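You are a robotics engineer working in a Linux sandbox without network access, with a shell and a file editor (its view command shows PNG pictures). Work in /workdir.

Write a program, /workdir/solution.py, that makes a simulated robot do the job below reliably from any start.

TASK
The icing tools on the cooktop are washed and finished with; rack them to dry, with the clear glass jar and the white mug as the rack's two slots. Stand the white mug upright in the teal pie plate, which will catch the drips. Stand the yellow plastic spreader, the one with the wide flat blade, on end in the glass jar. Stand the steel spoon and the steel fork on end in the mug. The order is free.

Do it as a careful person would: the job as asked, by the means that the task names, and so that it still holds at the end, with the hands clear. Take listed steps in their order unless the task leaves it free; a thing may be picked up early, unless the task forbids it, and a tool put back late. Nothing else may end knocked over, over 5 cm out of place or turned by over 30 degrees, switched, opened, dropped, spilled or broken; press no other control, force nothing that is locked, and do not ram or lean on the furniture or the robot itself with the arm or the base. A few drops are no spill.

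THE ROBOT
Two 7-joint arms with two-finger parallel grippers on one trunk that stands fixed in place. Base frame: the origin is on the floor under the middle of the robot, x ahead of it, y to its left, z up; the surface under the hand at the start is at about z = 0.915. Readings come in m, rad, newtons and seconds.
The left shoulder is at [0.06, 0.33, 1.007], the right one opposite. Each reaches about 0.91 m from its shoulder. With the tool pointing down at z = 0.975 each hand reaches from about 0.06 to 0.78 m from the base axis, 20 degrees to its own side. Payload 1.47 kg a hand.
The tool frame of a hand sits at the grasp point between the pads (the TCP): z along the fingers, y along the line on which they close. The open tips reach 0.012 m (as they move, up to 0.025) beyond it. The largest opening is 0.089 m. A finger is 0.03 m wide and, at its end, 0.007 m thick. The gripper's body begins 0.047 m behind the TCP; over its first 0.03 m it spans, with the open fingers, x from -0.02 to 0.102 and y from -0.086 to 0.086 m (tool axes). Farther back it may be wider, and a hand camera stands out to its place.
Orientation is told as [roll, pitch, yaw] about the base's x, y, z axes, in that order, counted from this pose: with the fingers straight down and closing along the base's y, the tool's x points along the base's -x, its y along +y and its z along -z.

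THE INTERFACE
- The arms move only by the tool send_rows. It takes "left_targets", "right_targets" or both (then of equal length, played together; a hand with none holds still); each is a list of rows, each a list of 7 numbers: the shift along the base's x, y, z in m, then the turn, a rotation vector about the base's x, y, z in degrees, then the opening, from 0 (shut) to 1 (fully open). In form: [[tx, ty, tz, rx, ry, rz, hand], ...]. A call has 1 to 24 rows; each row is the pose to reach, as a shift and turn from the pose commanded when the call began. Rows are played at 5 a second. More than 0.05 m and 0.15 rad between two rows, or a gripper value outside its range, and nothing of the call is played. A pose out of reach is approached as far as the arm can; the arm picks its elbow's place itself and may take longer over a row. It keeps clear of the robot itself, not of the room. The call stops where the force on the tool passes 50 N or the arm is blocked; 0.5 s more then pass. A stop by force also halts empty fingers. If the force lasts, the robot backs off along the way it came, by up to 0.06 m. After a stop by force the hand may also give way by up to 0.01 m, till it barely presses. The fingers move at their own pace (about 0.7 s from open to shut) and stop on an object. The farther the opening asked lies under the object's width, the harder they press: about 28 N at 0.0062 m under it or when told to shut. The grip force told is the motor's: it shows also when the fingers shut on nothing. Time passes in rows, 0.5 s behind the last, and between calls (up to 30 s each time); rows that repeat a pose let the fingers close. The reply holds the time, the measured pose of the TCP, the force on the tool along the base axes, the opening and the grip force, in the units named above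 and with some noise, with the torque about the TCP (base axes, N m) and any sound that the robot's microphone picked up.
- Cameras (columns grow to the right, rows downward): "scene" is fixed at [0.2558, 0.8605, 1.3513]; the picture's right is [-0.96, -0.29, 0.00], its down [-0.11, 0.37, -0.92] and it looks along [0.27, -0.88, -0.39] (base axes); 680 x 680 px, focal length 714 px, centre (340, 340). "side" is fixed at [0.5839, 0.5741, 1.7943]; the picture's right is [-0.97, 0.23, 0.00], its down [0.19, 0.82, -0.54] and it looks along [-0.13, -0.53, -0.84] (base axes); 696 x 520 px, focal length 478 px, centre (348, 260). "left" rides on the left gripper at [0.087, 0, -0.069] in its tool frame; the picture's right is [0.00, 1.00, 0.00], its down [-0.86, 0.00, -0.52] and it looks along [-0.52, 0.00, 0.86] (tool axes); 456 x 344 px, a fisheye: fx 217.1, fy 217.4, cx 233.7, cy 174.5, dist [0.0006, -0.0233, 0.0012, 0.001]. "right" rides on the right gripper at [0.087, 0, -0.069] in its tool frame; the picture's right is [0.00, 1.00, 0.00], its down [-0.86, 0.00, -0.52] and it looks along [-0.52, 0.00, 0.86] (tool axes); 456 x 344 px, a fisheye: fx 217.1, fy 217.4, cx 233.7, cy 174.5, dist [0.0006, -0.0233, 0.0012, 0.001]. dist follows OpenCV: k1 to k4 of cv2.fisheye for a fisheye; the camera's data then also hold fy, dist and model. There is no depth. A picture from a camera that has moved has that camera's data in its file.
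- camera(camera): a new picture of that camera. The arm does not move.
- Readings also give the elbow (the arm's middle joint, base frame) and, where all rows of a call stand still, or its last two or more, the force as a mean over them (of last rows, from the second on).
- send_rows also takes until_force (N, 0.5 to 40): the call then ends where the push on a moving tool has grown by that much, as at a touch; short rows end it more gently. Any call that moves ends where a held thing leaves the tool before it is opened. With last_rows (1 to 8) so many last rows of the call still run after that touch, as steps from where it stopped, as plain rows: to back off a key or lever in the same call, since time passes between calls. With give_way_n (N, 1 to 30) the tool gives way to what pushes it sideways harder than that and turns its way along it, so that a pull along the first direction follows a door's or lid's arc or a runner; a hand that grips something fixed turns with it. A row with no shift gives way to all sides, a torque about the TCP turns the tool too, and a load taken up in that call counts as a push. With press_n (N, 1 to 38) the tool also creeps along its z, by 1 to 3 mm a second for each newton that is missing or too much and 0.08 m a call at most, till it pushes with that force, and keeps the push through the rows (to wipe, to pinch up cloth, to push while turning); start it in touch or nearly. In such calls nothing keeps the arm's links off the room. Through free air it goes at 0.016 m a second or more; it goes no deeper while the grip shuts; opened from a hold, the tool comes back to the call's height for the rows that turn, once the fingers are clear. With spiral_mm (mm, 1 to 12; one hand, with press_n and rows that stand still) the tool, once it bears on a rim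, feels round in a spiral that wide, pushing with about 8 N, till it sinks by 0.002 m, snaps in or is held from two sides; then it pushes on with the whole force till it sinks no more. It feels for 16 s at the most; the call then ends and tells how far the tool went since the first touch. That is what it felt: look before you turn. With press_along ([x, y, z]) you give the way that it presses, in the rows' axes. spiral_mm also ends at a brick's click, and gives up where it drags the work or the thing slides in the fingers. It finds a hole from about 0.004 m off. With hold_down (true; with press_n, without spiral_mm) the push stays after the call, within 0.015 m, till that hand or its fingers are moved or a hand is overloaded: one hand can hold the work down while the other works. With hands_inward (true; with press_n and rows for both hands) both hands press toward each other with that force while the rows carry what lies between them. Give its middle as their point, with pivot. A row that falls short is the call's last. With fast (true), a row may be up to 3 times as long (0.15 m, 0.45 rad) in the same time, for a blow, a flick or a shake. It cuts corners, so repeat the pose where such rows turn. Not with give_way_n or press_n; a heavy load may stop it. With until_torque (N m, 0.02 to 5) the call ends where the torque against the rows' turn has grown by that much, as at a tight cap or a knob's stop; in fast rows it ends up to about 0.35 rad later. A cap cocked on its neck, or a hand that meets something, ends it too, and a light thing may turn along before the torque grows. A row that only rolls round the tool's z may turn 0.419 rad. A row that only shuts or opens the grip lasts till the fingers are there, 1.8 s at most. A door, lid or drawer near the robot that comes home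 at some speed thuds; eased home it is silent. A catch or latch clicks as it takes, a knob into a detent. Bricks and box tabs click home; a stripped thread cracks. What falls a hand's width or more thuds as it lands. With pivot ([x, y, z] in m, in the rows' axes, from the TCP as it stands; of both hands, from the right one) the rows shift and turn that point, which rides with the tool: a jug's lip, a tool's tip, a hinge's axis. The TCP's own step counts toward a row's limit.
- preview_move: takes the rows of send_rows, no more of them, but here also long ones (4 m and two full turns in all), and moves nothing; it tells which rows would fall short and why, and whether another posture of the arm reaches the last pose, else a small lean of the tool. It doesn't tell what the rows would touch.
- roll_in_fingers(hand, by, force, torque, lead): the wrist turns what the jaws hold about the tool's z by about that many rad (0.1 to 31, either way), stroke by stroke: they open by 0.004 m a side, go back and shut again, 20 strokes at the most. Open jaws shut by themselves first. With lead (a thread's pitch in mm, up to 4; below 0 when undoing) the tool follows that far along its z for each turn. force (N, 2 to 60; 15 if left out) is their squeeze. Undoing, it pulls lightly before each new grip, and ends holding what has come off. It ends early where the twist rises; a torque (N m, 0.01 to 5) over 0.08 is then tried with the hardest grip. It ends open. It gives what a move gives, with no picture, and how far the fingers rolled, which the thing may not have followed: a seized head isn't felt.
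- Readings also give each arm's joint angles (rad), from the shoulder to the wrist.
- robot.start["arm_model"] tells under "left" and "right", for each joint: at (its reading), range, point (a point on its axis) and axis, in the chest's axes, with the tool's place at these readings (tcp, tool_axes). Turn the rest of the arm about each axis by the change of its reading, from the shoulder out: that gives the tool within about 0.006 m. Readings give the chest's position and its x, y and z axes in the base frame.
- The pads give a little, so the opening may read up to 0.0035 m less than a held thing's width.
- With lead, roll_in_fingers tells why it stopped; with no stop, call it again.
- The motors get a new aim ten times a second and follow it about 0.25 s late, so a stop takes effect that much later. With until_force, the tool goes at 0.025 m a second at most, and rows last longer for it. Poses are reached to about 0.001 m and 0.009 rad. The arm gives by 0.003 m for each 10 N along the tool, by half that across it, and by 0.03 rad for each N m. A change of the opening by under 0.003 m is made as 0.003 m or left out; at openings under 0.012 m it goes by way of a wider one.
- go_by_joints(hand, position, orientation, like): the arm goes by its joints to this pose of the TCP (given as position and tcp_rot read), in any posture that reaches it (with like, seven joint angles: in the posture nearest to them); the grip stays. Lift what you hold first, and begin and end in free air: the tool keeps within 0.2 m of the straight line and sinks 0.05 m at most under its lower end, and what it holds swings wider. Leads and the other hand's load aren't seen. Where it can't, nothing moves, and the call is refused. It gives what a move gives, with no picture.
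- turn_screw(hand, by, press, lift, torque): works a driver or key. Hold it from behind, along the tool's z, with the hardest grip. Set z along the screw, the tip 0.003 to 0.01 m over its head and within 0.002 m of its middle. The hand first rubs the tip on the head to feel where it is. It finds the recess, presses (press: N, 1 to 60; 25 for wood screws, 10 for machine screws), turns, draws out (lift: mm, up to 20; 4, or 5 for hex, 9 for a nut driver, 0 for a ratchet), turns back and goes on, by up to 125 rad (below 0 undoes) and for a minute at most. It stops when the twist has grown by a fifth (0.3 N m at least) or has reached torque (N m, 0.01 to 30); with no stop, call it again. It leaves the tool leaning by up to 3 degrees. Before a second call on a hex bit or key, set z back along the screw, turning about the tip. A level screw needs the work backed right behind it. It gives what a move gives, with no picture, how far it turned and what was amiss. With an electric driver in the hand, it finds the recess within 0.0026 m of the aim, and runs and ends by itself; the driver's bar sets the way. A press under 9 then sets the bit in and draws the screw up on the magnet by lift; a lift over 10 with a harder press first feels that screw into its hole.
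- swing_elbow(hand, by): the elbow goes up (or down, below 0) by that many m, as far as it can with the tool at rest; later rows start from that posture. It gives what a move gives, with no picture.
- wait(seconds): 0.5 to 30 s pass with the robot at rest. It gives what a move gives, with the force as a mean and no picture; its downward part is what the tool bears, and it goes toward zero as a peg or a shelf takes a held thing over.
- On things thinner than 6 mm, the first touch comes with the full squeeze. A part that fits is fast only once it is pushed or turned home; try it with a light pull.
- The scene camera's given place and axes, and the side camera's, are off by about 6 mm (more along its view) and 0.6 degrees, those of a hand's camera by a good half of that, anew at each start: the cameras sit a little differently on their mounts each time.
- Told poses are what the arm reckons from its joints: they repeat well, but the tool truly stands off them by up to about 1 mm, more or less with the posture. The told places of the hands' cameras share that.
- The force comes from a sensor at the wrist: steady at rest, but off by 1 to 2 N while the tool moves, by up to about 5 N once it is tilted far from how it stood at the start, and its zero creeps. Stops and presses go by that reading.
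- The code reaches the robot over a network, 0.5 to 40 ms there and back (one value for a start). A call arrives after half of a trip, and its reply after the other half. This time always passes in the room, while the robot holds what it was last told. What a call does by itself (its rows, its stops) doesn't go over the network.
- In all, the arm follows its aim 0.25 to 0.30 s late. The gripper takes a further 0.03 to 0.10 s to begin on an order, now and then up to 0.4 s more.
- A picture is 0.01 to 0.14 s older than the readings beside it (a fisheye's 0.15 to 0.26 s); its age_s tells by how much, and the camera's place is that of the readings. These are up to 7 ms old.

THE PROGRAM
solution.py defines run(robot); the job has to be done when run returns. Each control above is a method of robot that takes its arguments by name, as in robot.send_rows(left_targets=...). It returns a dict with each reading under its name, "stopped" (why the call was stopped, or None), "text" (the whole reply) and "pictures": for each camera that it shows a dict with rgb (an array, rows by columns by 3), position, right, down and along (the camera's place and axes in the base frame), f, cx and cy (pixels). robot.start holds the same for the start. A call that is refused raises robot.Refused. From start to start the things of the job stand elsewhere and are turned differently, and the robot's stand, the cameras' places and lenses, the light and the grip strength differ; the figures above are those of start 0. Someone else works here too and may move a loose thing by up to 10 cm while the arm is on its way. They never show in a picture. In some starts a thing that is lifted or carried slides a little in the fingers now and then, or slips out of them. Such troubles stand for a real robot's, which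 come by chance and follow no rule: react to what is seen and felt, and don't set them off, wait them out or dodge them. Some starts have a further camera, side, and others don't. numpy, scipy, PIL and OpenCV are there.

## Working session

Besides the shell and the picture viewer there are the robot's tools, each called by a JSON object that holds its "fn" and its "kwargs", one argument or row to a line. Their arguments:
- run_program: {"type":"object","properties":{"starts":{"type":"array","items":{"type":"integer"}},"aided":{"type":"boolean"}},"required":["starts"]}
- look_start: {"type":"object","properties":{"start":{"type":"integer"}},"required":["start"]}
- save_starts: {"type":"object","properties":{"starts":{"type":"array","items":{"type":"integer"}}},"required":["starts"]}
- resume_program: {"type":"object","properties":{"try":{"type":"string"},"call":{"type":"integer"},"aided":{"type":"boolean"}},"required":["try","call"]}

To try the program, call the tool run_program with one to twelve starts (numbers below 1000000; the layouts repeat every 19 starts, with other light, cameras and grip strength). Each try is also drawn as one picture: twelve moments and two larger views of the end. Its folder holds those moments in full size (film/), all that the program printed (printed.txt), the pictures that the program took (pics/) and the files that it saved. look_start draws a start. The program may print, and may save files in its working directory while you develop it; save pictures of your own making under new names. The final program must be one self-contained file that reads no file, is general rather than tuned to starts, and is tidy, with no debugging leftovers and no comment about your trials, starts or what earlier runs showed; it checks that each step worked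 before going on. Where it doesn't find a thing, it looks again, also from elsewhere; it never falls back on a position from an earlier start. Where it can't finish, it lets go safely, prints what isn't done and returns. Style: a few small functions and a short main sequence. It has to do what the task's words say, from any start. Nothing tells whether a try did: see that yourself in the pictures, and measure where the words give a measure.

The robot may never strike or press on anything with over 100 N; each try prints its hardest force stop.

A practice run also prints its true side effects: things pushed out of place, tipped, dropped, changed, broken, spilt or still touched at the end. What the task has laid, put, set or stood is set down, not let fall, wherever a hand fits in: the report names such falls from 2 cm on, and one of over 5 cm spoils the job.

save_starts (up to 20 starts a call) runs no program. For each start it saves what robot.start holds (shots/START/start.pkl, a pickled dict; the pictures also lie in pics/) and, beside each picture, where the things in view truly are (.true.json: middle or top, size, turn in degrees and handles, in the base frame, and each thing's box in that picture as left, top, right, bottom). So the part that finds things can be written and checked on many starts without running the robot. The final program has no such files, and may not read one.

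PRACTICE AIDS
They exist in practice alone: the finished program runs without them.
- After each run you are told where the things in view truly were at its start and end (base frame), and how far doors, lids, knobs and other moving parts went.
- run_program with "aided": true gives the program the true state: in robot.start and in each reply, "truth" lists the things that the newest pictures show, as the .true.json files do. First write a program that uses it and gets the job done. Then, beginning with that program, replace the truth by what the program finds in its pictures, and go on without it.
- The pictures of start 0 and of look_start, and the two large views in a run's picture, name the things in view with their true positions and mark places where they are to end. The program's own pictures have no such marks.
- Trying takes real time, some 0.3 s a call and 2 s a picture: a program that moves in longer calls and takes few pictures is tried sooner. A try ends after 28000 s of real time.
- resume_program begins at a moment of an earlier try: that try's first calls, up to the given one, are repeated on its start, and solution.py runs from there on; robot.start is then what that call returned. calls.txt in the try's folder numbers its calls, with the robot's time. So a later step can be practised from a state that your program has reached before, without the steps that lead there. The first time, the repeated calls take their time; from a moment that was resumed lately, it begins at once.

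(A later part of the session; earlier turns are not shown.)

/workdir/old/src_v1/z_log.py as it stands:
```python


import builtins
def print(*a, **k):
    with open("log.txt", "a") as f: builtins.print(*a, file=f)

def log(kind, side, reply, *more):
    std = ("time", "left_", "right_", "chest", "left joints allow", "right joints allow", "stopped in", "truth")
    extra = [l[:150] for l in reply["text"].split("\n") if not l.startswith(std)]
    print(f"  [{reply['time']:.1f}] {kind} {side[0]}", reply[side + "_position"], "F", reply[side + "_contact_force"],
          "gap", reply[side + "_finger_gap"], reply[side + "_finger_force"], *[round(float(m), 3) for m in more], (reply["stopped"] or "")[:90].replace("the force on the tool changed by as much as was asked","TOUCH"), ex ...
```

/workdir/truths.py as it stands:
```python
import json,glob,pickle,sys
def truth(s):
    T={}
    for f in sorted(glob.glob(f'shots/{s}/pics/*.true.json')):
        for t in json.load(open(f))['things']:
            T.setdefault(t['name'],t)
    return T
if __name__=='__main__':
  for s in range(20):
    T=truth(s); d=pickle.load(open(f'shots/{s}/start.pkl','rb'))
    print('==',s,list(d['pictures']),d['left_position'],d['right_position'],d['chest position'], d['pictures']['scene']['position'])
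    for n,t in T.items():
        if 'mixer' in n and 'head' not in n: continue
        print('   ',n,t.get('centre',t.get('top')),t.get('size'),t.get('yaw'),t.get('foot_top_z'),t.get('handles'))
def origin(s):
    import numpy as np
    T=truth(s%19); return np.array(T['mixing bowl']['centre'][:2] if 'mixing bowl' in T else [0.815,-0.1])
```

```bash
                q = (a[clear, None] + (b - a)[clear, None] * part[:, None]).reshape(-1, 7)
                clear[clear] = free(q).reshape(-1, len(part)).all(1)
        return clear

    def route(self, goal):
        """Postures that lead from here to the goal by up to two turning points, without dipping on the way."""
        ends = np.array([self.q, goal])
        height = gaps(*self.balls(ends), self.room.shapes["top"]).min()
        floor = self.room.raised_top(np.clip(height - 0.035, 0, 0.135))
        tight = self.clearance(ends, extra=floor) - 0.002

        def free(q):
            margin = (tight + 0.04 * np.linalg.norm(q[:, None] - ends, axis=2)).min(1).clip(None, 0.025)
            return (self.clearance(q, extra=floor) >= margin) & (q[:, 3] > 0.4)

        if self.clear_between(ends[:1], ends[1:], free)[0]:
            return [goal]
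        for spread in (0.1, 0.2, 0.4, 0.7):
            share = self.rng.uniform(-0.2, 1.2, (300, 1)).clip(0, 1)
            via = self.q + share * (goal - self.q) + self.rng.normal(0, spread, (300, 7))
            via = via.clip(JOINT_LOW + 0.1, JOINT_HIGH - 0.1)
            via = via[free(via)]
            if not len(via):
                continue
            first, last = (via[self.clear_between(np.tile(end, (len(via), 1)), via, free)] for end in ends)
            if not len(first) or not len(last):
                continue
            i, j = mesh(np.arange(len(first)), np.arange(len(last)))
            a, b = first[i], last[j]
            best = np.argsort(self.length(ends[:1], a) + self.length(a, b) + self.length(b, ends[1:]))[:300]
            good = best[self.clear_between(a[best], b[best], free)]
            if len(good):
                return [a[good[0]], b[good[0]], goal]
        return None

    def go(self, way):
        """Travel by joints through the postures, in pieces short enough to keep to that way."""
        for corner in way:
            pieces = int(np.ceil((np.abs(corner - self.q) * [1, 1.3, 1, 1.3, 1, 1, 0.4]).max() / 1.0 - 0.02))
            for q in np.linspace(self.q, corner, pieces + 1)[1:]:
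                aim = tool_pose(self.side, q[None])[0]
                angles = Rotation.from_matrix(aim.rot @ TOOL_DOWN).as_euler("xyz")
                try:
                    reply = self.robot.go_by_joints(hand=self.side, position=aim.pos.tolist(),
                                                    orientation=angles.tolist(), like=q.tolist())
                except self.robot.Refused as refusal:
                    raise Trouble(str(refusal))
                self.read(reply, aim)
                if reply["stopped"]:
                    raise Trouble(reply["stopped"])

    def hover(self, goals, back, cost, **how):
        """Stand off by back from the best of the tool poses, so that a straight move reaches it; tells which."""
        q, which = self.postures(goals)
        if len(q):
            q, least = self.slide(q, np.broadcast_to(back, goals.pos.shape)[which], **how)
            total = cost[which] + self.effort(q) + 150 * (0.02 - least).clip(0)
            for i in [i for i in np.argsort(total) if least[i] > 0.003][:4]:
                way = self.route(q[i])
                if way:
                    note("hover", self.side, "clear %.3f cost %.2f total %.2f" % (least[i], cost[which[i]], total[i]), q[i].round(2), len(way))
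                    self.go(way)
                    return which[i]
        raise Trouble(f"the {self.side} arm finds no clear way")

    def line(self, aim, step=0.02, hold=0, **stops):
        """Move straight; tells whether a touch or a stop ended the move."""
        shift, turn = aim.pos - self.aim.pos, Rotation.from_matrix(aim.rot @ self.aim.rot.T).as_rotvec()
        count = int(min(24 - hold, max(np.linalg.norm(shift) / step, np.linalg.norm(turn) / 0.1) + 1))
        shares = np.minimum(np.arange(1, count + hold + 1) / count, 1)
        rows = [[*(s * shift), *np.degrees(s * turn), self.width / FULL_WIDTH] for s in shares]
        reply = self.robot.send_rows(**{self.side + "_targets": rows}, **stops)
        self.read(reply, aim)
        return bool(reply["stopped"])

    def fingers(self, width):
        """Open or shut the fingers; opening lets go."""
        if width != self.width:
            self.width, self.held = width, None
            self.line(self.aim, hold=2)

    def look(self):
        return dict(self.robot.camera(camera=self.side)["pictures"][self.side], gap=self.gap)
EOF
cat > src/f_job.py <<'EOF'


# ---------------------------------------------------------------- taking and setting down

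# What the fingers read when they have a thing in the right way.
GAPS = {"mug": (.004, .012), "spreader": (.022, .03), "spoon": (.004, .013), "fork": (.004, .013)}
# The grip on the spreader's blade, from either edge: slanted, with the camera toward the handle.
BLADE_SLANT = np.radians(35)
BLADE_GRIPS = Pose([[.086, -.008 * s, .001] for s in (1, -1)], np.array([
    [[-np.sin(BLADE_SLANT), 0, -np.cos(BLADE_SLANT)], [-s * np.cos(BLADE_SLANT), 0, s * np.sin(BLADE_SLANT)], [0, s, 0]]
    for s in (1, -1)]))
HANDLE_END = np.array([-.09, 0, .008])
HEAD_END = {"spoon": np.array([.094, 0, .014]), "fork": np.array([.0975, 0, .018])}


def rim_grips():
    """Ways to pinch the mug's wall from above, away from its handle, and their costs."""
    yaw, tilt, side = mesh(np.radians(np.arange(0, 360, 15)), np.radians([0, 15, 30, -15]), [1, -1])
    rot = tool_axes(yaw, tilt)
    out = side[:, None] * rot[:, :, 1]
    keep = out[:, 0] < 0.55
    return Pose(0.036 * out + 0.08 * UP, rot)[keep], np.abs(tilt)[keep]


def handle_grips(name):
    """Ways to take a lying tool by its handle, their costs, and which of them will do for standing it up."""
    lean, skew, flip = mesh(np.radians([-55, -45, -30, -15, 0, 15, 30, 45, 55]), np.radians([0, 15, -15, 30, -30]), [0, 1])
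    rot = tool_axes(skew + np.pi * flip, lean * (1 - 2 * flip))
    pos = [-.045 if name == "spreader" else -.022, 0, 0] - 0.012 * rot[:, :, 2]
    pos[:, 2] = 0.001 + 0.0252 * np.cos(lean) + 0.015 * np.abs(np.sin(lean))
    if name == "spreader":
        fit, cost = lean >= np.where(flip, 0.5, -0.3), np.abs(lean - 0.2) + 0.5 * flip
    else:
        fit, cost = (flip == 1) & (lean > 0.5), np.abs(lean - 0.8)
    return Pose(pos, rot), cost + 2.5 * np.abs(skew) + 3 * ~fit, fit


def close_in(arm, eyes, name, options, back, cost, **how):
    """Hover at the best of some tool poses on a thing, look, and follow it if it is elsewhere.

    Gives which option it is and its pose on the thing as last seen."""
    for _ in range(4):
        planned = eyes.where(name) @ options
        i = arm.hover(planned, back, cost, **how)
        if not arm.held:
            arm.fingers(how["width"])
        if eyes.confirm(name, arm):
            goal = eyes.where(name) @ options[i]
            if goal.near(planned[i], 0.015, 0.2):
                arm.line(goal + back)
                return i, goal
    raise Trouble(f"the {name} does not show up where it is expected")


def pick(arm, eyes, name, grips, cost, width, height):
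    """Take a thing with the best of the grips and lift it; tells which grip it was."""
    i, goal = close_in(arm, eyes, name, grips, height * UP, cost, width=width, skip=[name, "top"])
    if arm.line(goal, until_force=3.5) and arm.at.pos[2] > goal.pos[2] + 0.005:
        raise Trouble(f"the fingers met something on their way to the {name}")
    arm.fingers(0)
    if not GAPS[name][0] < arm.gap < GAPS[name][1]:
        raise Trouble(f"the fingers missed the {name}")
    arm.held, arm.hold = name, grips[i].inverse()
    if name != "mug":  # the fingers draw a handle into line
        skew = np.arctan(-grips.rot[i, 0, 1] / grips.rot[i, 1, 1])
        middle = grips.pos[i] + 0.012 * grips.rot[i, :, 2] * [1, 1, 0]
        middle[2] = 0
        arm.hold = arm.hold @ Pose(middle, turned(skew)) @ Pose(-middle)
    arm.room.forget(name)
    arm.line(goal + height * UP, hold=1)
    eyes.check_hold(arm)
    return i


def lower(arm, goal, early):
    """Lower the held thing till it bears on something, which may be that much above the goal."""
    if not arm.line(goal + -0.015 * UP, until_force=4 if arm.held == "mug" else 2.5):
        raise Trouble(f"the {arm.held} found nothing to stand on")
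    if arm.at.pos[2] > goal.pos[2] + early:
        raise Trouble(f"the {arm.held} met something on its way down")


def release(arm, width, back):
    name, pose = arm.held, arm.at @ arm.hold
    arm.fingers(width)
    arm.room.put(name, pose)
    arm.line(arm.aim + back)


def lay_down(arm):
    """Set the held thing on a free spot of the cooktop, turned so that it is easy to take again."""
    name, room = arm.held, arm.room
    x, y, yaw = mesh(np.arange(-.23, .06, .04), np.arange(-.17, .45, .04), np.radians(np.arange(0, 360, 20)))
    spots = Pose(room.origin + np.stack([x, y, np.full_like(x, TOP)], -1), turned(yaw))
    balls = spots.carry(BALLS[name][:, :3])
    inside = np.minimum(balls[..., :2] - room.origin[:2] - COOKTOP[0], room.origin[:2] + COOKTOP[1] - balls[..., :2])
    space = np.minimum(inside.min((1, 2)) - 0.02, gaps(balls, BALLS[name][:, 3], room.without(["top"])))
    spots, space = spots[space > 0.015], space[space > 0.015]
    cost = 30 * (0.05 - space).clip(0) + arm.rng.uniform(0, 0.2, len(space))
    if name != "mug":
        grips, grip_cost, _ = handle_grips(name)
        q, which = arm.postures(spots @ grips[grip_cost.argmin()], 3)
        cost[np.setdiff1d(np.arange(len(cost)), which[arm.clearance(q, 0.05, ["top"]) > 0.015])] += 3
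    goals = spots @ arm.hold.inverse()
    goal = goals[arm.hover(goals, 0.06 * UP, cost, skip=["top"])]
    lower(arm, goal, 0.02)
    release(arm, arm.gap + 0.025, 0.08 * UP)


def stand_by(arm):
    """Take the hand out of the way, to its own side and above everything."""
    x, y, yaw = mesh([-.36, -.28], [.36, .44] if arm.side == "left" else [-.2, -.14], np.radians(np.arange(0, 360, 20)))
    goals = Pose(arm.room.origin + np.stack([x, y, np.full_like(x, 1.2)], -1), tool_axes(yaw, 0 * yaw))
    if np.linalg.norm(goals.pos - arm.at.pos, axis=1).min() > 0.02:
        arm.hover(goals, 0.01 * UP, 0 * yaw)


def nearer_arm(arms, pose):
    """The arm on the side of a thing, with the other one out of its way."""
    arm = arms[0] if pose.pos[1] > arms[0].room.origin[1] + 0.03 else arms[1]
    stand_by(arm.other)
    return arm


def take_tool(arms, eyes, name):
    """Take a lying tool so that it can be stood up, first laying it anew if it lies badly for that."""
    grips, cost, fit = handle_grips(name)
    for _ in range(3):
        arm = nearer_arm(arms, eyes.where(name))
        if fit[pick(arm, eyes, name, grips, cost, 0.06 if name == "spreader" else 0.045, 0.08)]:
            return arm
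        lay_down(arm)
    raise Trouble(f"there is no good grip on the {name}")


def meeting(giver, taker):
    """Postures in which one hand offers the spreader's blade and the other stands ready, and the grip."""
    count, rng = 900, giver.rng
    edge = rng.integers(0, 2, count)
    facing = MIRROR[taker.side] * rng.uniform(-0.3, 1.8, count)
    grips = Pose(giver.room.origin + rng.uniform([-.27, .05, 1.08], [-.1, .32, 1.26], (count, 3)),
                 tool_axes(facing + np.pi * (rng.random(count) < 0.3), rng.uniform(-1.2, 1.5, count), rng.normal(0, 0.5, count)))
    blades = grips @ BLADE_GRIPS[edge].inverse()
    offers = blades @ giver.hold.inverse()
    (give, of_give), (take, of_take) = giver.postures(offers, 4), taker.postures(grips, 4)
    give_clear = giver.slide(give, -0.09 * offers.rot[of_give, :, 2], skip=["other arm"])[1]
    ready, take_clear = taker.slide(take, 0.06 * blades.rot[of_take, :, 0], width=0.05, skip=["other arm"])
    i, j = np.nonzero((of_give[:, None] == of_take) & (give_clear[:, None] > 0.025) & (take_clear > 0.025))
    if not len(i):
        raise Trouble("the hands find no place to meet")
    (a, size_a), (b, size_b) = giver.balls(give[i]), taker.balls(take[j], 0.05)
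    links, own = len(ARM_BALLS), len(size_b)
    apart = np.linalg.norm(a[:, :links, None] - b[:, None], axis=-1) - size_a[:links, None] - size_b
    apart = np.minimum(apart.min((1, 2)), (np.linalg.norm(a[:, :own, None] - b[:, None, :links], axis=-1)
                                           - size_a[:own, None] - size_b[:links]).min((1, 2)))
    best = np.argmin(giver.effort(give[i]) + taker.effort(ready[j]) + 4 * blades.pos[of_give[i], 2]
                     + 100 * (0.05 - apart).clip(0))
    note("meeting", len(i), apart[best], blades.pos[of_give[i[best]]], blades.rot[of_give[i[best]], :, 0])
    return give[i[best]], ready[j[best]], BLADE_GRIPS[edge[of_give[i[best]]]]


def hand_over(giver, eyes):
    """Pass the spreader from a grip on its handle to the other hand's grip on its blade."""
    taker = giver.other
    taker.fingers(0.05)
    offer, ready, grip = meeting(giver, taker)
    for arm, q in ((giver, offer), (taker, ready)):
        way = arm.route(q)
        if way is None:
            raise Trouble("the hands find no way to each other")
        arm.go(way)
    eyes.check_hold(giver, taker)
    blade = giver.at @ giver.hold
    taker.line(blade @ grip + 0.06 * blade.rot[:, 0])
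    if taker.line(blade @ grip, until_force=4):
        raise Trouble("the hands met something at the spreader's blade")
    taker.fingers(0)
    if not EMPTY_GAP < taker.gap < 0.008:
        raise Trouble("the fingers missed the spreader's blade")
    taker.held, taker.hold = "spreader", grip.inverse()
    giver.fingers(0.06)
    giver.line(giver.aim + -0.09 * giver.aim.rot[:, 2])
    eyes.check_hold(taker, giver)
    return taker


# ---------------------------------------------------------------- the job

def stand_mug(arms, eyes):
    eyes.where("plate")
    arm = nearer_arm(arms, eyes.where("mug"))
    pick(arm, eyes, "mug", *rim_grips(), 0.045, 0.1)
    yaw = np.radians(np.arange(0, 360, 15))
    options = Pose(0.004 * UP, turned(yaw)) @ arm.hold.inverse()
    _, goal = close_in(arm, eyes, "plate", options, 0.1 * UP, 0 * yaw, skip=["plate", "top"])
    eyes.check_hold(arm)
    lower(arm, goal, 0.012)
    eyes.confirm("plate", arm)
    release(arm, 0.04, 0.09 * UP)
    eyes.confirm("mug", arm)


def stand_spreader(arms, eyes):
    eyes.where("jar")
    arm = hand_over(take_tool(arms, eyes, "spreader"), eyes)
    stand_by(arm.other)
    yaw = np.radians(np.arange(0, 360, 10))
    upright = turned(yaw) @ np.array([[0, 0, -1], [0, 1, 0], [1, 0, 0]])
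    options = Pose(0.004 * UP - upright @ HANDLE_END, upright) @ arm.hold.inverse()
    _, goal = close_in(arm, eyes, "jar", options, 0.16 * UP, 0 * yaw, skip=["jar", "top"])
    eyes.check_hold(arm, arm.other)
    lower(arm, goal, 0.02)
    eyes.confirm("jar", arm)
    release(arm, 0.03, 0.08 * UP)
    eyes.confirm("jar", arm)


def stand_steel(arms, eyes, name):
    arm = take_tool(arms, eyes, name)
    yaw, lean = np.radians(np.arange(0, 360, 10)), np.radians(15)
    head_down = turned(yaw) @ Rotation.from_euler("y", np.pi / 2 + lean).as_matrix() @ turned(0.0)
    head_down = turned(yaw + np.pi) @ Rotation.from_euler("y", np.pi / 2 - lean).as_matrix()
    options = Pose(0.007 * UP + 0.006 * heading(yaw + np.pi) - head_down @ HEAD_END[name], head_down) @ arm.hold.inverse()
    other = "fork" if name == "spoon" else "spoon"
    _, goal = close_in(arm, eyes, "mug", options, 0.12 * UP, 0 * yaw, skip=["mug", "plate", "top", other])
    eyes.check_hold(arm)
    lower(arm, goal, 0.03)
    eyes.confirm("mug", arm)
    release(arm, 0.025, 0.04 * UP - 0.07 * goal.rot[:, 2])
    eyes.confirm("mug", arm)


def recover(arms):
    """After a trouble: free the hands, setting down what they hold."""
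    for arm in sorted(arms, key=lambda arm: bool(arm.held)):
        if not arm.held:
            arm.fingers(max(arm.width, min(arm.gap + 0.03, FULL_WIDTH)))
        if arm.at.pos[2] < 1.1:
            arm.line(arm.aim + 0.1 * UP)
        if arm.held:
            lay_down(arm)


def run(robot):
    eyes = Eyes(robot)
    arms = eyes.arms
    steps = {"mug": stand_mug, "spreader": stand_spreader,
             "spoon": lambda *a: stand_steel(*a, "spoon"), "fork": lambda *a: stand_steel(*a, "fork")}
    eyes.survey()
    done = set()
    for _ in range(3):
        for name, step in steps.items():
            if name not in done and (name in ("mug", "spreader") or "mug" in done):
                try:
                    note("STEP", name)
                    step(arms, eyes)
                    done.add(name)
                except Trouble as trouble:
                    print(trouble)
                    recover(arms)
                    eyes.survey()
    for arm in arms:
        stand_by(arm)
    eyes.survey(final=True)
    print("done", sorted(done))
EOF
python3 - <<'EOF'
s=open('/workdir/src/f_job.py').read()
s=s.replace('''    head_down = turned(yaw) @ Rotation.from_euler("y", np.pi / 2 + lean).as_matrix() @ turned(0.0)
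    head_down = turned(yaw + np.pi) @ Rotation.from_euler("y", np.pi / 2 - lean).as_matrix()
    options = Pose(0.007 * UP + 0.006 * heading(yaw + np.pi) - head_down''','''    head_down = turned(yaw) @ Rotation.from_euler("y", np.pi / 2 - lean).as_matrix()
    options = Pose(0.007 * UP + 0.006 * heading(yaw) - head_down''')
open('/workdir/src/f_job.py','w').write(s)
EOF
cat > src/x_aided.py <<'EOF'


NAMES = {'mug': 'mug', 'plate': 'pie plate', 'jar': 'glass jar', 'spreader': 'plastic spreader', 'spoon': 'spoon', 'fork': 'fork'}

def true_pose(name, t):
    yaw = np.radians(t['yaw']) if name not in ('plate', 'jar') else 0.0
    pos = np.array([*t['centre'][:2], t['foot_top_z'][0]])
    if name == 'mug': pos -= .018 * heading(yaw)
    return Pose(pos, turned(yaw))

def look_at(arm, point, before=(), slant=(0, 0.6)):
    """Take a picture of a point from above, if possible from another side than the views before."""
    count, rng = 300, arm.rng
    lean, bearing = rng.uniform(*slant, count), rng.uniform(-np.pi, np.pi, count)
    sight = np.sin(lean)[:, None] * heading(bearing) - np.cos(lean)[:, None] * UP
    eye = point - sight * rng.uniform(0.26, 0.36, (count, 1))
    yaw = rng.uniform(-np.pi, np.pi, count)
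    ahead, aside = (sight * heading(yaw)).sum(1), (sight * heading(yaw + np.pi / 2)).sum(1)
    rot = tool_axes(yaw, np.arctan2(ahead, -sight[:, 2]) - rng.uniform(0.1, 0.4, count))
    goals = Pose(eye - rot @ [0.087, 0, -0.069], rot)
    ray = point + (eye - point)[:, None] * np.linspace(0.2, 1, 8)[:, None]
    hidden = gaps(ray, 0.03, [*arm.room.fixed, *arm.other.shapes(0)]) < 0
    cost = lean + np.abs(aside) + 5 * hidden + 3 * np.linalg.norm(eye - point, axis=1)
    for view in before:
        cost += 20 * (0.13 - np.linalg.norm(eye - view["position"], axis=1)).clip(0)
    high = goals.pos[:, 2] > 1.11
    arm.hover(goals[high], 0.001 * UP, cost[high])
    return arm.look()

class Eyes:
    def __init__(self, robot):
        self.robot = robot = Spy(robot)
        self.room = Room(find_cooktop([robot.start['pictures'][s] for s in ('left', 'right')])[0])
        self.arms = L, R = Arm(robot, 'left', self.room), Arm(robot, 'right', self.room)
        L.other, R.other = R, L
        robot.arms = self.arms
        self.update(NAMES)
    def update(self, names):
        for name in names:
            t = self.robot.known.get(NAMES[name])
            if t and (t['tilt'] < 12 or name in COLUMNS) and name not in [a.held for a in self.arms]: self.room.put(name, true_pose(name, t))
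    def survey(self, final=False):
        L, R = self.arms; o = self.room.origin; views = []
        self.robot.tag = 'final' if final else 'survey'
        plan = [(L, [-.2, .15, .96]), (R, [-.2, -.1, .96])] if final else [(L, [-.15, .33, TOP]), (L, [.05, .28, TOP]), (R, [-.2, -.15, .96]), (R, [-.2, -.05, .96]), (L, [-.2, .1, .96])]
        for arm, p in plan:
            try: views.append(look_at(arm, o + p, views))
            except Trouble as e: note('survey', e)
        if final:
            for arm in self.arms: stand_by(arm)
        self.robot.camera(camera='scene')
        self.update(NAMES)
    def where(self, name):
        if name not in self.room.poses: self.update([name])
        if name not in self.room.poses: raise Trouble('not found ' + name)
        return self.room.poses[name]
    def confirm(self, name, arm):
        self.robot.tag = 'confirm ' + name
        arm.look(); self.update([name]); return True
    def check_hold(self, arm, by=None):
        self.robot.tag = 'hold ' + arm.held
        arm.look()
        if by is not None:
            if np.linalg.norm(by.at.pos - arm.at.pos) > .25:
                try: look_at(by, (arm.at @ arm.hold).pos - .03 * UP, slant=(.7, 1.3))
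                except Trouble as e: note('hold look', e)
            else: by.look()
EOF
cat > src/z_log.py <<'EOF'


import builtins, json
def note(*a):
    with open("log.txt", "a") as f: builtins.print(*a, file=f)
def print(*a):
    note("PRINT", *a); builtins.print(*a)

class Spy:
    """Dev wrapper: logs calls, keeps the truth, and records it with each picture."""
    def __init__(self, robot):
        self.r, self.start, self.Refused, self.known, self.tag, self.arms, self.n = robot, robot.start, robot.Refused, {}, '', (), 0
        self.take(robot.start)
    def take(self, reply):
        for t in reply.get('truth') or []:
            if t['name'] not in ('mug', 'pie plate', 'glass jar', 'plastic spreader', 'spoon', 'fork'): continue
            old = self.known.get(t['name']); self.known[t['name']] = t
            arm = [a for a in self.arms if a.held and a.held in t['name']]
            if arm and 'left_position' in reply:
                a = arm[0]; at = Pose(reply[a.side + '_position'], Rotation.from_euler('xyz', reply[a.side + '_tcp_rot']).as_matrix() @ TOOL_DOWN)
                mid = {'mug': [.018, 0, .047], 'spreader': [0, 0, .008], 'spoon': [0, 0, .009], 'fork': [0, 0, .011]}[a.held]
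                d = at.inverse().carry(np.array([t['centre']]))[0] - a.hold.carry(np.array([mid]))[0]
                note('      inhand', a.held, 'off(tool) mm', (d * 1000).round().astype(int), 'tilt', t['tilt'], 'yaw', t['yaw'], 'z', t['foot_top_z'])
            elif not arm and old and (np.linalg.norm(np.subtract(old['centre'], t['centre'])) > .003):
                note('      MOVED', t['name'], old['centre'], '->', t['centre'], 'yaw', old['yaw'], t['yaw'], 'tilt', t['tilt'], t['foot_top_z'])
    def move(self, kind, side, reply, more=''):
        std = ("time", "left_", "right_", "chest", "left joints allow", "right joints allow", "stopped in", "truth")
        extra = [l[:150] for l in reply["text"].split("\n") if not l.startswith(std)]
        self.n += 1
        note(f"  {self.n} [{reply['time']:.1f}] {kind} {side[0]}", np.round(reply[side + "_position"], 3), "F", reply[side + "_contact_force"], "gap", reply[side + "_finger_gap"], more,
             (reply["stopped"] or "")[:120].replace("the force on the tool changed by as much as was asked", "TOUCH"), extra or "")
        self.take(reply); return reply
    def go_by_joints(self, **k):
        try: r = self.r.go_by_joints(**k)
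        except self.Refused as e: self.n += 1; note('REFUSED', e); raise
        d = np.abs(np.subtract(r[k['hand'] + '_joint angles'], k['like'])).max()
        return self.move('go', k['hand'], r, 'dq %.2f' % d if d > .12 else '')
    def send_rows(self, **k):
        return self.move('line', 'left' if 'left_targets' in k else 'right', self.r.send_rows(**k))
    def wait(self, **k):
        return self.move('wait', 'left', self.r.wait(**k))
    def camera(self, **k):
        r = self.r.camera(**k); self.n += 1; note(f'  {self.n} pic', k['camera'], self.tag); self.take(r)
        with open('shots.jsonl', 'a') as f:
            f.write(json.dumps(dict(n=self.n, camera=k['camera'], tag=self.tag, seen=[t['name'] for t in r.get('truth') or []], truth=self.known, origin=self.arms[0].room.origin.tolist() if self.arms else None,
                arms={a.side: dict(q=a.q.tolist(), gap=a.gap, pos=a.at.pos.tolist(), rot=a.at.rot.tolist(), held=a.held, hold=a.held and [a.hold.pos.tolist(), a.hold.rot.tolist()]) for a in self.arms})) + '\n')
        return r
EOF
cat > fake.py <<'EOF'
"""Kinematic stand-in for the robot, for planner tests."""
import sys,time,os,glob,builtins,copy
os.environ['OMP_NUM_THREADS']='1'
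from geo import start
from truths import truth,origin
G={}
for f in sorted(glob.glob('/workdir/src/[abcf]_*.py'))+['/workdir/src/x_aided.py','/workdir/src/z_log.py']: exec(compile(open(f).read(),f,'exec'),G)
globals().update({k:v for k,v in G.items() if k not in('print','__name__','__builtins__')})
LOG=[]
G['note']=lambda *a: LOG.append(' '.join(map(str,a)))
G['print']=lambda *a: LOG.append('PRINT '+' '.join(map(str,a)))
G['open']=lambda *a: open('/dev/null','a')
MID={'mug':[.018,0,.047],'spreader':[0,0,.008],'spoon':[0,0,.009],'fork':[0,0,.011],'jar':[0,0,.067],'plate':[0,0,.015]}
class Fake:
    class Refused(Exception): pass
    def __init__(s,st,seed=None):
        s.start=start(st); T=truth(st); s.o=np.r_[origin(st),0]
        s.q={k:np.array(s.start[k+'_joint angles']) for k in('left','right')}; s.gap={'left':.089,'right':.089}
        s.p={n:true_pose(n,T[NAMES[n]]) for n in NAMES}; s.held={}; s.t=0; s.high={}
        if seed is not None:
            rng=np.random.default_rng(seed); room=Room(s.o[:2])
            for n in s.p: room.put(n,s.p[n])
            while True:
                n=rng.choice(list(NAMES)); p=s.p[n]+rng.uniform(.04,.1)*heading(rng.uniform(0,7))
                if n not in('plate','jar'): p.rot=turned(rng.uniform(-.5,.5))@p.rot
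                b=BALLS.get(n,np.array([[0,0,.02,COLUMNS.get(n,[[0,0]])[0][1]]])); P=p.carry(b[:,:3])
                if gaps(P[None],b[:,3],room.without([n,'top']))[0]>.01 and (P[:,:2]-b[:,3:]-s.o[:2]>COOKTOP[0]).all() and (P[:,:2]+b[:,3:]-s.o[:2]<COOKTOP[1]).all(): break
            s.p[n]=p; s.moved=n
        s.start=dict(s.start,truth=s.truth())
    def tool(s,k): return tool_pose(k,s.q[k][None])[0]
    def truth(s):
        for k,(n,h) in s.held.items(): s.p[n]=s.tool(k)@h; s.high[n]=max(s.high.get(n,0),s.p[n].pos[2])
        return [dict(name=NAMES[n],centre=p.carry(np.array([MID[n]]))[0].tolist(),yaw=np.degrees(np.arctan2(p.rot[1,0],p.rot[0,0])),tilt=round(np.degrees(np.arccos(min(1,p.rot[2,2])))),foot_top_z=[round(p.pos[2],3),0]) for n,p in s.p.items()]
    def reply(s,stopped=None):
        r=dict(time=s.t,stopped=stopped,text='time',truth=s.truth())
        for k in s.q:
            p=s.tool(k); r.update({k+'_joint angles':s.q[k].tolist(),k+'_finger_gap':s.gap[k],k+'_contact_force':[0,0,0],k+'_position':p.pos.tolist(),k+'_tcp_rot':Rotation.from_matrix(p.rot@TOOL_DOWN).as_euler('xyz').tolist()})
        return r
    def go_by_joints(s,hand,position,orientation,like):
        P=tool_pose(hand,np.linspace(s.q[hand],like,12)).pos
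        if min(P[0,2],P[-1,2])-P[:,2].min()>.045: LOG.append('SINK %.3f'%(min(P[0,2],P[-1,2])-P[:,2].min()))
        s.t+=.6+np.abs(like-s.q[hand]).max()/.8; s.q[hand]=np.array(like); return s.reply()
    def camera(s,camera):
        s.t+=1.2
        p=s.tool(camera).carry(np.array([[.087,0,-.069]]))[0] if camera in s.q else np.zeros(3)
        return dict(pictures={camera:dict(position=p)},truth=s.truth())
    def send_rows(s,left_targets=None,right_targets=None,until_force=None):
        k='left' if left_targets else 'right'; rows=np.array(left_targets or right_targets); p0=s.tool(k); r=rows[-1]
        s.t+=.5+(np.linalg.norm(r[:3])/.025 if until_force else .2*len(rows))
        n=int(np.linalg.norm(r[:3])/.003)+2
        for u in np.linspace(0,1,n)[1:]:
            q,ok=solve_joints(k,Pose((p0.pos+u*r[:3])[None],(Rotation.from_rotvec(np.radians(u*r[3:6])).as_matrix()@p0.rot)[None]),s.q[k][None],3); s.q[k]=q[0]
            if until_force and k in s.held:
                nm,h=s.held[k]; p=s.tool(k)@h; up=abs(p.rot[2,0])>.7
                foot=p.carry((HEAD_END.get(nm,HANDLE_END) if up else np.zeros(3))[None])[0]
                if foot[2]<=(.926 if up and nm in HEAD_END else .919 if up or nm=='mug' else .915): return s.reply('TOUCH')
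        if (q>JOINT_HIGH).any() or (q<JOINT_LOW).any() or q[0,3]<.3: LOG.append('LIMIT '+str(q.round(2)))
        w=r[6]*.089
        if w==0 and k not in s.held:
            t=s.tool(k); nm=min(BALLS,key=lambda n:np.linalg.norm(s.p[n].carry(BALLS[n][:,:3])-t.pos,axis=1).min())
            hand=nm in [v[0] for v in s.held.values()]
            if nm!='mug' and not hand:
                y=s.p[nm].rot.T@t.rot[:,1]; m=t.pos+.012*t.rot[:,2]; m[2]=TOP; s.p[nm]=Pose(m,turned(np.arctan(-y[0]/y[1])))@Pose(-m)@s.p[nm]
            s.held[k]=(nm,t.inverse()@s.p[nm]); s.gap[k]=.004 if hand else .026 if nm=='spreader' else .008
        elif w>0: s.truth(); s.held.pop(k,None); s.gap[k]=w
        return s.reply()
def one(st,seed=None,show=False):
    LOG.clear(); f=Fake(st,seed); t=time.time()
    try: G['run'](f)
    except Trouble as e: LOG.append('PRINT FATAL '+str(e))
    cl=[float(l.split('clear ')[1][:6]) for l in LOG if l.startswith('hover')]
    builtins.print(st,seed,getattr(f,'moved',''),'sim %.0f cpu %.0f'%(f.t,time.time()-t),'picks',sum('pic' in l and 'hold' in l for l in LOG),'minclear %.3f'%min(cl),'high',{k:round(float(v),2) for k,v in f.high.items()},[l[6:] if l[0]=='P' else l for l in LOG if l.startswith(('PRINT','SINK','LIMIT','survey','hold look')) and l!="PRINT done ['fork', 'mug', 'spoon', 'spreader']"],flush=True)
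    if show: builtins.print('\n'.join(l[:150] for l in LOG if 'inhand' not in l or show>1))
if __name__=='__main__':
    for a in sys.argv[1:]:
        st,*seed=a.rstrip('v').split(':'); one(int(st),int(seed[0]) if seed else None,a.count('v'))
EOF
python3 fake.py 0v 2>&1 | grep -v ' go \| pic ' | tail -70
```

```text
  20 [30.1] line r [ 0.503 -0.267  1.095] F [0, 0, 0] gap 0.008   
hover right clear 0.033 cost 0.00 total 0.35 [ 0.61  0.31  0.12  1.27 -0.04  1.56 -0.06] 3
  26 [37.0] line r [0.485 0.03  1.099] F [0, 0, 0] gap 0.008   
  28 [43.3] line r [0.485 0.03  0.999] F [0, 0, 0] gap 0.008  TOUCH 
  30 [45.6] line r [0.485 0.03  0.999] F [0, 0, 0] gap 0.04   
  31 [47.1] line r [0.485 0.03  1.089] F [0, 0, 0] gap 0.04   
STEP spreader
hover right clear 0.029 cost 0.00 total 0.34 [ 0.38 -0.36 -0.07  1.69 -0.03  1.81 -0.04] 3
hover left clear 0.013 cost 1.77 total 3.35 [ 0.45  0.59 -0.15  1.15  0.16  1.16 -0.29] 1
  37 [54.0] line l [0.705 0.08  1.024] F [0, 0, 0] gap 0.06   
  39 [55.9] line l [0.705 0.08  1.024] F [0, 0, 0] gap 0.06   
  40 [59.6] line l [0.705 0.08  0.944] F [0, 0, 0] gap 0.06   
  41 [60.7] line l [0.705 0.08  0.944] F [0, 0, 0] gap 0.026   
      MOVED plastic spreader [0.663, 0.081, 0.923] -> [0.6701981551030376, 0.1031536408571241, 0.923] yaw 177.0 146.99999995798754 tilt 0 [np.float64(
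  42 [62.2] line l [0.705 0.08  1.024] F [0, 0, 0] gap 0.026   
  44 [64.5] line r [ 0.384 -0.238  1.21 ] F [0, 0, 0] gap 0.05   
meeting 785 0.1269880214164586 [0.53620924 0.09282462 1.05718514] [-0.92731364  0.04675019  0.37135406]
  51 [73.5] line r [0.404 0.099 1.119] F [0, 0, 0] gap 0.05   
  52 [76.4] line r [0.459 0.097 1.097] F [0, 0, 0] gap 0.05   
  53 [77.5] line r [0.459 0.097 1.097] F [0, 0, 0] gap 0.004   
  54 [78.6] line l [0.578 0.12  1.045] F [0, 0, 0] gap 0.06   
  55 [80.1] line l [0.565 0.207 1.064] F [0, 0, 0] gap 0.06   
hover left clear 0.036 cost 0.00 total 0.39 [-0.02 -0.38  0.16  1.7   0.06  1.82 -0.21] 3
hover right clear 0.027 cost 0.00 total 0.38 [ 0.19 -0.22 -0.01  1.6   0.6   1.63  1.83] 3
  64 [90.5] line r [ 0.438 -0.117  1.255] F [0, 0, 0] gap 0.004   
hover left clear 0.037 cost 1.90 total 2.36 [ 0.44 -0.15  0.64  1.37 -0.25  1.36 -2.56] 3
  69 [104.6] line r [ 0.438 -0.117  1.095] F [0, 0, 0] gap 0.004  TOUCH 
  71 [106.9] line r [ 0.438 -0.117  1.095] F [0, 0, 0] gap 0.03   
  72 [108.4] line r [ 0.438 -0.117  1.175] F [0, 0, 0] gap 0.03   
STEP spoon
hover right clear 0.030 cost 0.00 total 0.17 [ 0.17 -0.36  0.07  1.69  0.03  1.81  1.64] 1
hover left clear 0.021 cost 3.54 total 4.10 [-0.09  0.76 -0.04  0.79  0.28  1.66 -1.83] 3
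  78 [115.0] line l [0.703 0.337 1.024] F [0, 0, 0] gap 0.045   
  80 [116.9] line l [0.703 0.337 1.024] F [0, 0, 0] gap 0.045   
  81 [120.6] line l [0.703 0.337 0.944] F [0, 0, 0] gap 0.045   
  82 [121.7] line l [0.703 0.337 0.944] F [0, 0, 0] gap 0.008   
  83 [123.2] line l [0.703 0.337 1.024] F [0, 0, 0] gap 0.008   
hover left clear 0.055 cost 0.09 total 0.25 [ 0.03  0.62  0.05  1.1   0.23  1.36 -1.38] 1
  86 [129.1] line l [0.71  0.237 0.944] F [0, 0, 0] gap 0.008  TOUCH 
  87 [130.2] line l [0.71  0.237 0.944] F [0, 0, 0] gap 0.033   
  88 [131.7] line l [0.71  0.237 1.024] F [0, 0, 0] gap 0.033   
hover left clear 0.036 cost 0.01 total 0.20 [-0.2   0.56  0.12  1.3   0.75  1.3  -1.71] 1
  90 [134.1] line l [0.709 0.242 1.024] F [0, 0, 0] gap 0.045   
  92 [136.0] line l [0.709 0.242 1.024] F [0, 0, 0] gap 0.045   
  93 [139.7] line l [0.709 0.242 0.944] F [0, 0, 0] gap 0.045   
  94 [140.8] line l [0.709 0.242 0.944] F [0, 0, 0] gap 0.008   
  95 [142.3] line l [0.709 0.242 1.024] F [0, 0, 0] gap 0.008   
hover left clear 0.029 cost 0.00 total 0.43 [ 0.3   0.13  0.61  1.39 -0.59  1.77 -1.35] 3
  101 [148.8] line l [0.466 0.064 1.17 ] F [0, 0, 0] gap 0.008   
  103 [155.9] line l [0.466 0.064 1.05 ] F [0, 0, 0] gap 0.008  TOUCH 
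  105 [158.2] line l [0.466 0.064 1.05 ] F [0, 0, 0] gap 0.025   
  106 [159.9] line l [0.446 0.036 1.151] F [0, 0, 0] gap 0.025   
STEP fork
hover left clear 0.036 cost 0.01 total 0.68 [-0.21 -0.33  0.42  2.4  -0.8   0.69  1.48] 3
  110 [166.8] line l [0.533 0.31  1.024] F [0, 0, 0] gap 0.045   
  112 [168.7] line l [0.533 0.31  1.024] F [0, 0, 0] gap 0.045   
  113 [172.4] line l [0.533 0.31  0.944] F [0, 0, 0] gap 0.045   
  114 [173.5] line l [0.533 0.31  0.944] F [0, 0, 0] gap 0.008   
  115 [175.0] line l [0.533 0.31  1.024] F [0, 0, 0] gap 0.008   
hover left clear 0.025 cost 0.00 total 0.62 [ 0.21 -0.12  0.54  1.7  -0.43  1.36 -1.91] 3
  121 [184.2] line l [0.475 0.062 1.173] F [0, 0, 0] gap 0.008   
  123 [191.3] line l [0.475 0.062 1.052] F [0, 0, 0] gap 0.008  TOUCH 
  125 [193.6] line l [0.475 0.062 1.052] F [0, 0, 0] gap 0.025   
  126 [195.3] line l [0.443 0.047 1.153] F [0, 0, 0] gap 0.025   
hover left clear 0.164 cost 0.00 total 0.23 [ 0.04 -0.38  0.12  1.7   0.05  1.82 -1.94] 1
hover left clear 0.028 cost 0.99 total 1.16 [ 0.06 -0.08  0.22  1.63  0.37  1.58 -1.55] 1
hover right clear 0.032 cost 0.94 total 1.05 [ 0.32 -0.3   0.14  1.8  -0.02  1.61  1.2 ] 1
hover left clear 0.164 cost 0.00 total 0.16 [-0.01 -0.38  0.15  1.7   0.06  1.82 -1.6 ] 1
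hover right clear 0.044 cost 0.00 total 0.08 [ 0.23 -0.36  0.03  1.69  0.01  1.81  1.31] 1
PRINT done ['fork', 'mug', 'spoon', 'spreader']
```

```bash
cd /workdir && (python3 fake.py 0 1 2 3 4 5 6 7 8 9 > /tmp/a.txt 2>&1 & python3 fake.py 10 11 12 13 14 15 16 17 18 > /tmp/b.txt 2>&1; wait); cat /tmp/a.txt /tmp/b.txt | cut -c1-330
```

```text
0 None  sim 205 cpu 26 picks 14 minclear 0.013 high {'mug': 1.18, 'spreader': 1.2, 'spoon': 1.13, 'fork': 1.22} []
1 None  sim 203 cpu 16 picks 14 minclear 0.015 high {'mug': 1.18, 'spreader': 1.2, 'spoon': 1.15, 'fork': 1.14} []
2 None  sim 331 cpu 75 picks 19 minclear 0.011 high {'mug': 1.11, 'spreader': 1.25, 'spoon': 0.99, 'fork': 1.16} ['there is no good grip on the spoon', 'there is no good grip on the spoon', 'LIMIT [[ 0.3   1.05 -0.13  0.22 -0.02  1.36  0.26]]', 'survey the left arm finds no clear way', 'survey the left arm finds no clear way', '
3 None  sim 216 cpu 29 picks 14 minclear 0.015 high {'mug': 1.24, 'spreader': 1.17, 'spoon': 1.14, 'fork': 1.2} []
4 None  sim 178 cpu 15 picks 13 minclear 0.015 high {'mug': 1.16, 'spreader': 1.18, 'spoon': 1.14, 'fork': 1.14} []
5 None  sim 183 cpu 12 picks 13 minclear 0.015 high {'mug': 1.04, 'spreader': 1.18, 'spoon': 1.13, 'fork': 1.14} []
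6 None  sim 241 cpu 57 picks 14 minclear 0.015 high {'mug': 1.33, 'spreader': 1.26, 'spoon': 1.14, 'fork': 1.19} ['the left arm finds no clear way', 'LIMIT [[ 0.42  1.03 -0.72  0.21  0.11  1.93  1.43]]', 'survey the left arm finds no clear way', 'survey the left arm finds no clear way', 'survey the left arm finds no clear way', 
7 None  sim 180 cpu 18 picks 13 minclear 0.015 high {'mug': 1.2, 'spreader': 1.21, 'spoon': 1.13, 'fork': 1.14} []
8 None  sim 187 cpu 19 picks 13 minclear 0.015 high {'mug': 1.16, 'spreader': 1.22, 'spoon': 1.15, 'fork': 1.14} []
9 None  sim 206 cpu 15 picks 11 minclear 0.015 high {'mug': 1.04, 'spreader': 1.18, 'fork': 1.14} ['the left arm finds no clear way', 'the left arm finds no clear way', 'the left arm finds no clear way', "done ['fork', 'mug', 'spreader']"]
10 None  sim 183 cpu 42 picks 13 minclear 0.015 high {'mug': 1.14, 'spreader': 1.17, 'spoon': 1.16, 'fork': 1.14} ['FATAL the left arm finds no clear way']
11 None  sim 142 cpu 16 picks 9 minclear 0.015 high {'mug': 1.11, 'spreader': 1.18} ['the right arm finds no clear way', 'the right arm finds no clear way', 'LIMIT [[ 0.06  0.82 -0.04  0.2   0.04  2.09 -2.23]]', 'FATAL the right arm finds no clear way']
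12 None  sim 200 cpu 22 picks 14 minclear 0.015 high {'mug': 1.18, 'spreader': 1.17, 'spoon': 1.13, 'fork': 1.14} []
13 None  sim 214 cpu 21 picks 14 minclear 0.015 high {'mug': 1.18, 'spreader': 1.2, 'spoon': 1.19, 'fork': 1.14} []
14 None  sim 186 cpu 21 picks 13 minclear 0.015 high {'mug': 1.43, 'spreader': 1.18, 'spoon': 1.16, 'fork': 1.14} []
15 None  sim 210 cpu 20 picks 14 minclear 0.015 high {'mug': 1.15, 'spreader': 1.22, 'spoon': 1.15, 'fork': 1.14} []
16 None  sim 195 cpu 43 picks 14 minclear 0.015 high {'mug': 1.3, 'spreader': 1.2, 'spoon': 1.14, 'fork': 1.21} ['FATAL the left arm finds no clear way']
17 None  sim 204 cpu 26 picks 14 minclear 0.015 high {'mug': 1.16, 'spreader': 1.23, 'spoon': 1.13, 'fork': 1.15} []
18 None  sim 278 cpu 31 picks 17 minclear 0.015 high {'mug': 1.15, 'spreader': 1.19, 'spoon': 1.17, 'fork': 1.21} ['there is no good grip on the spreader']
```

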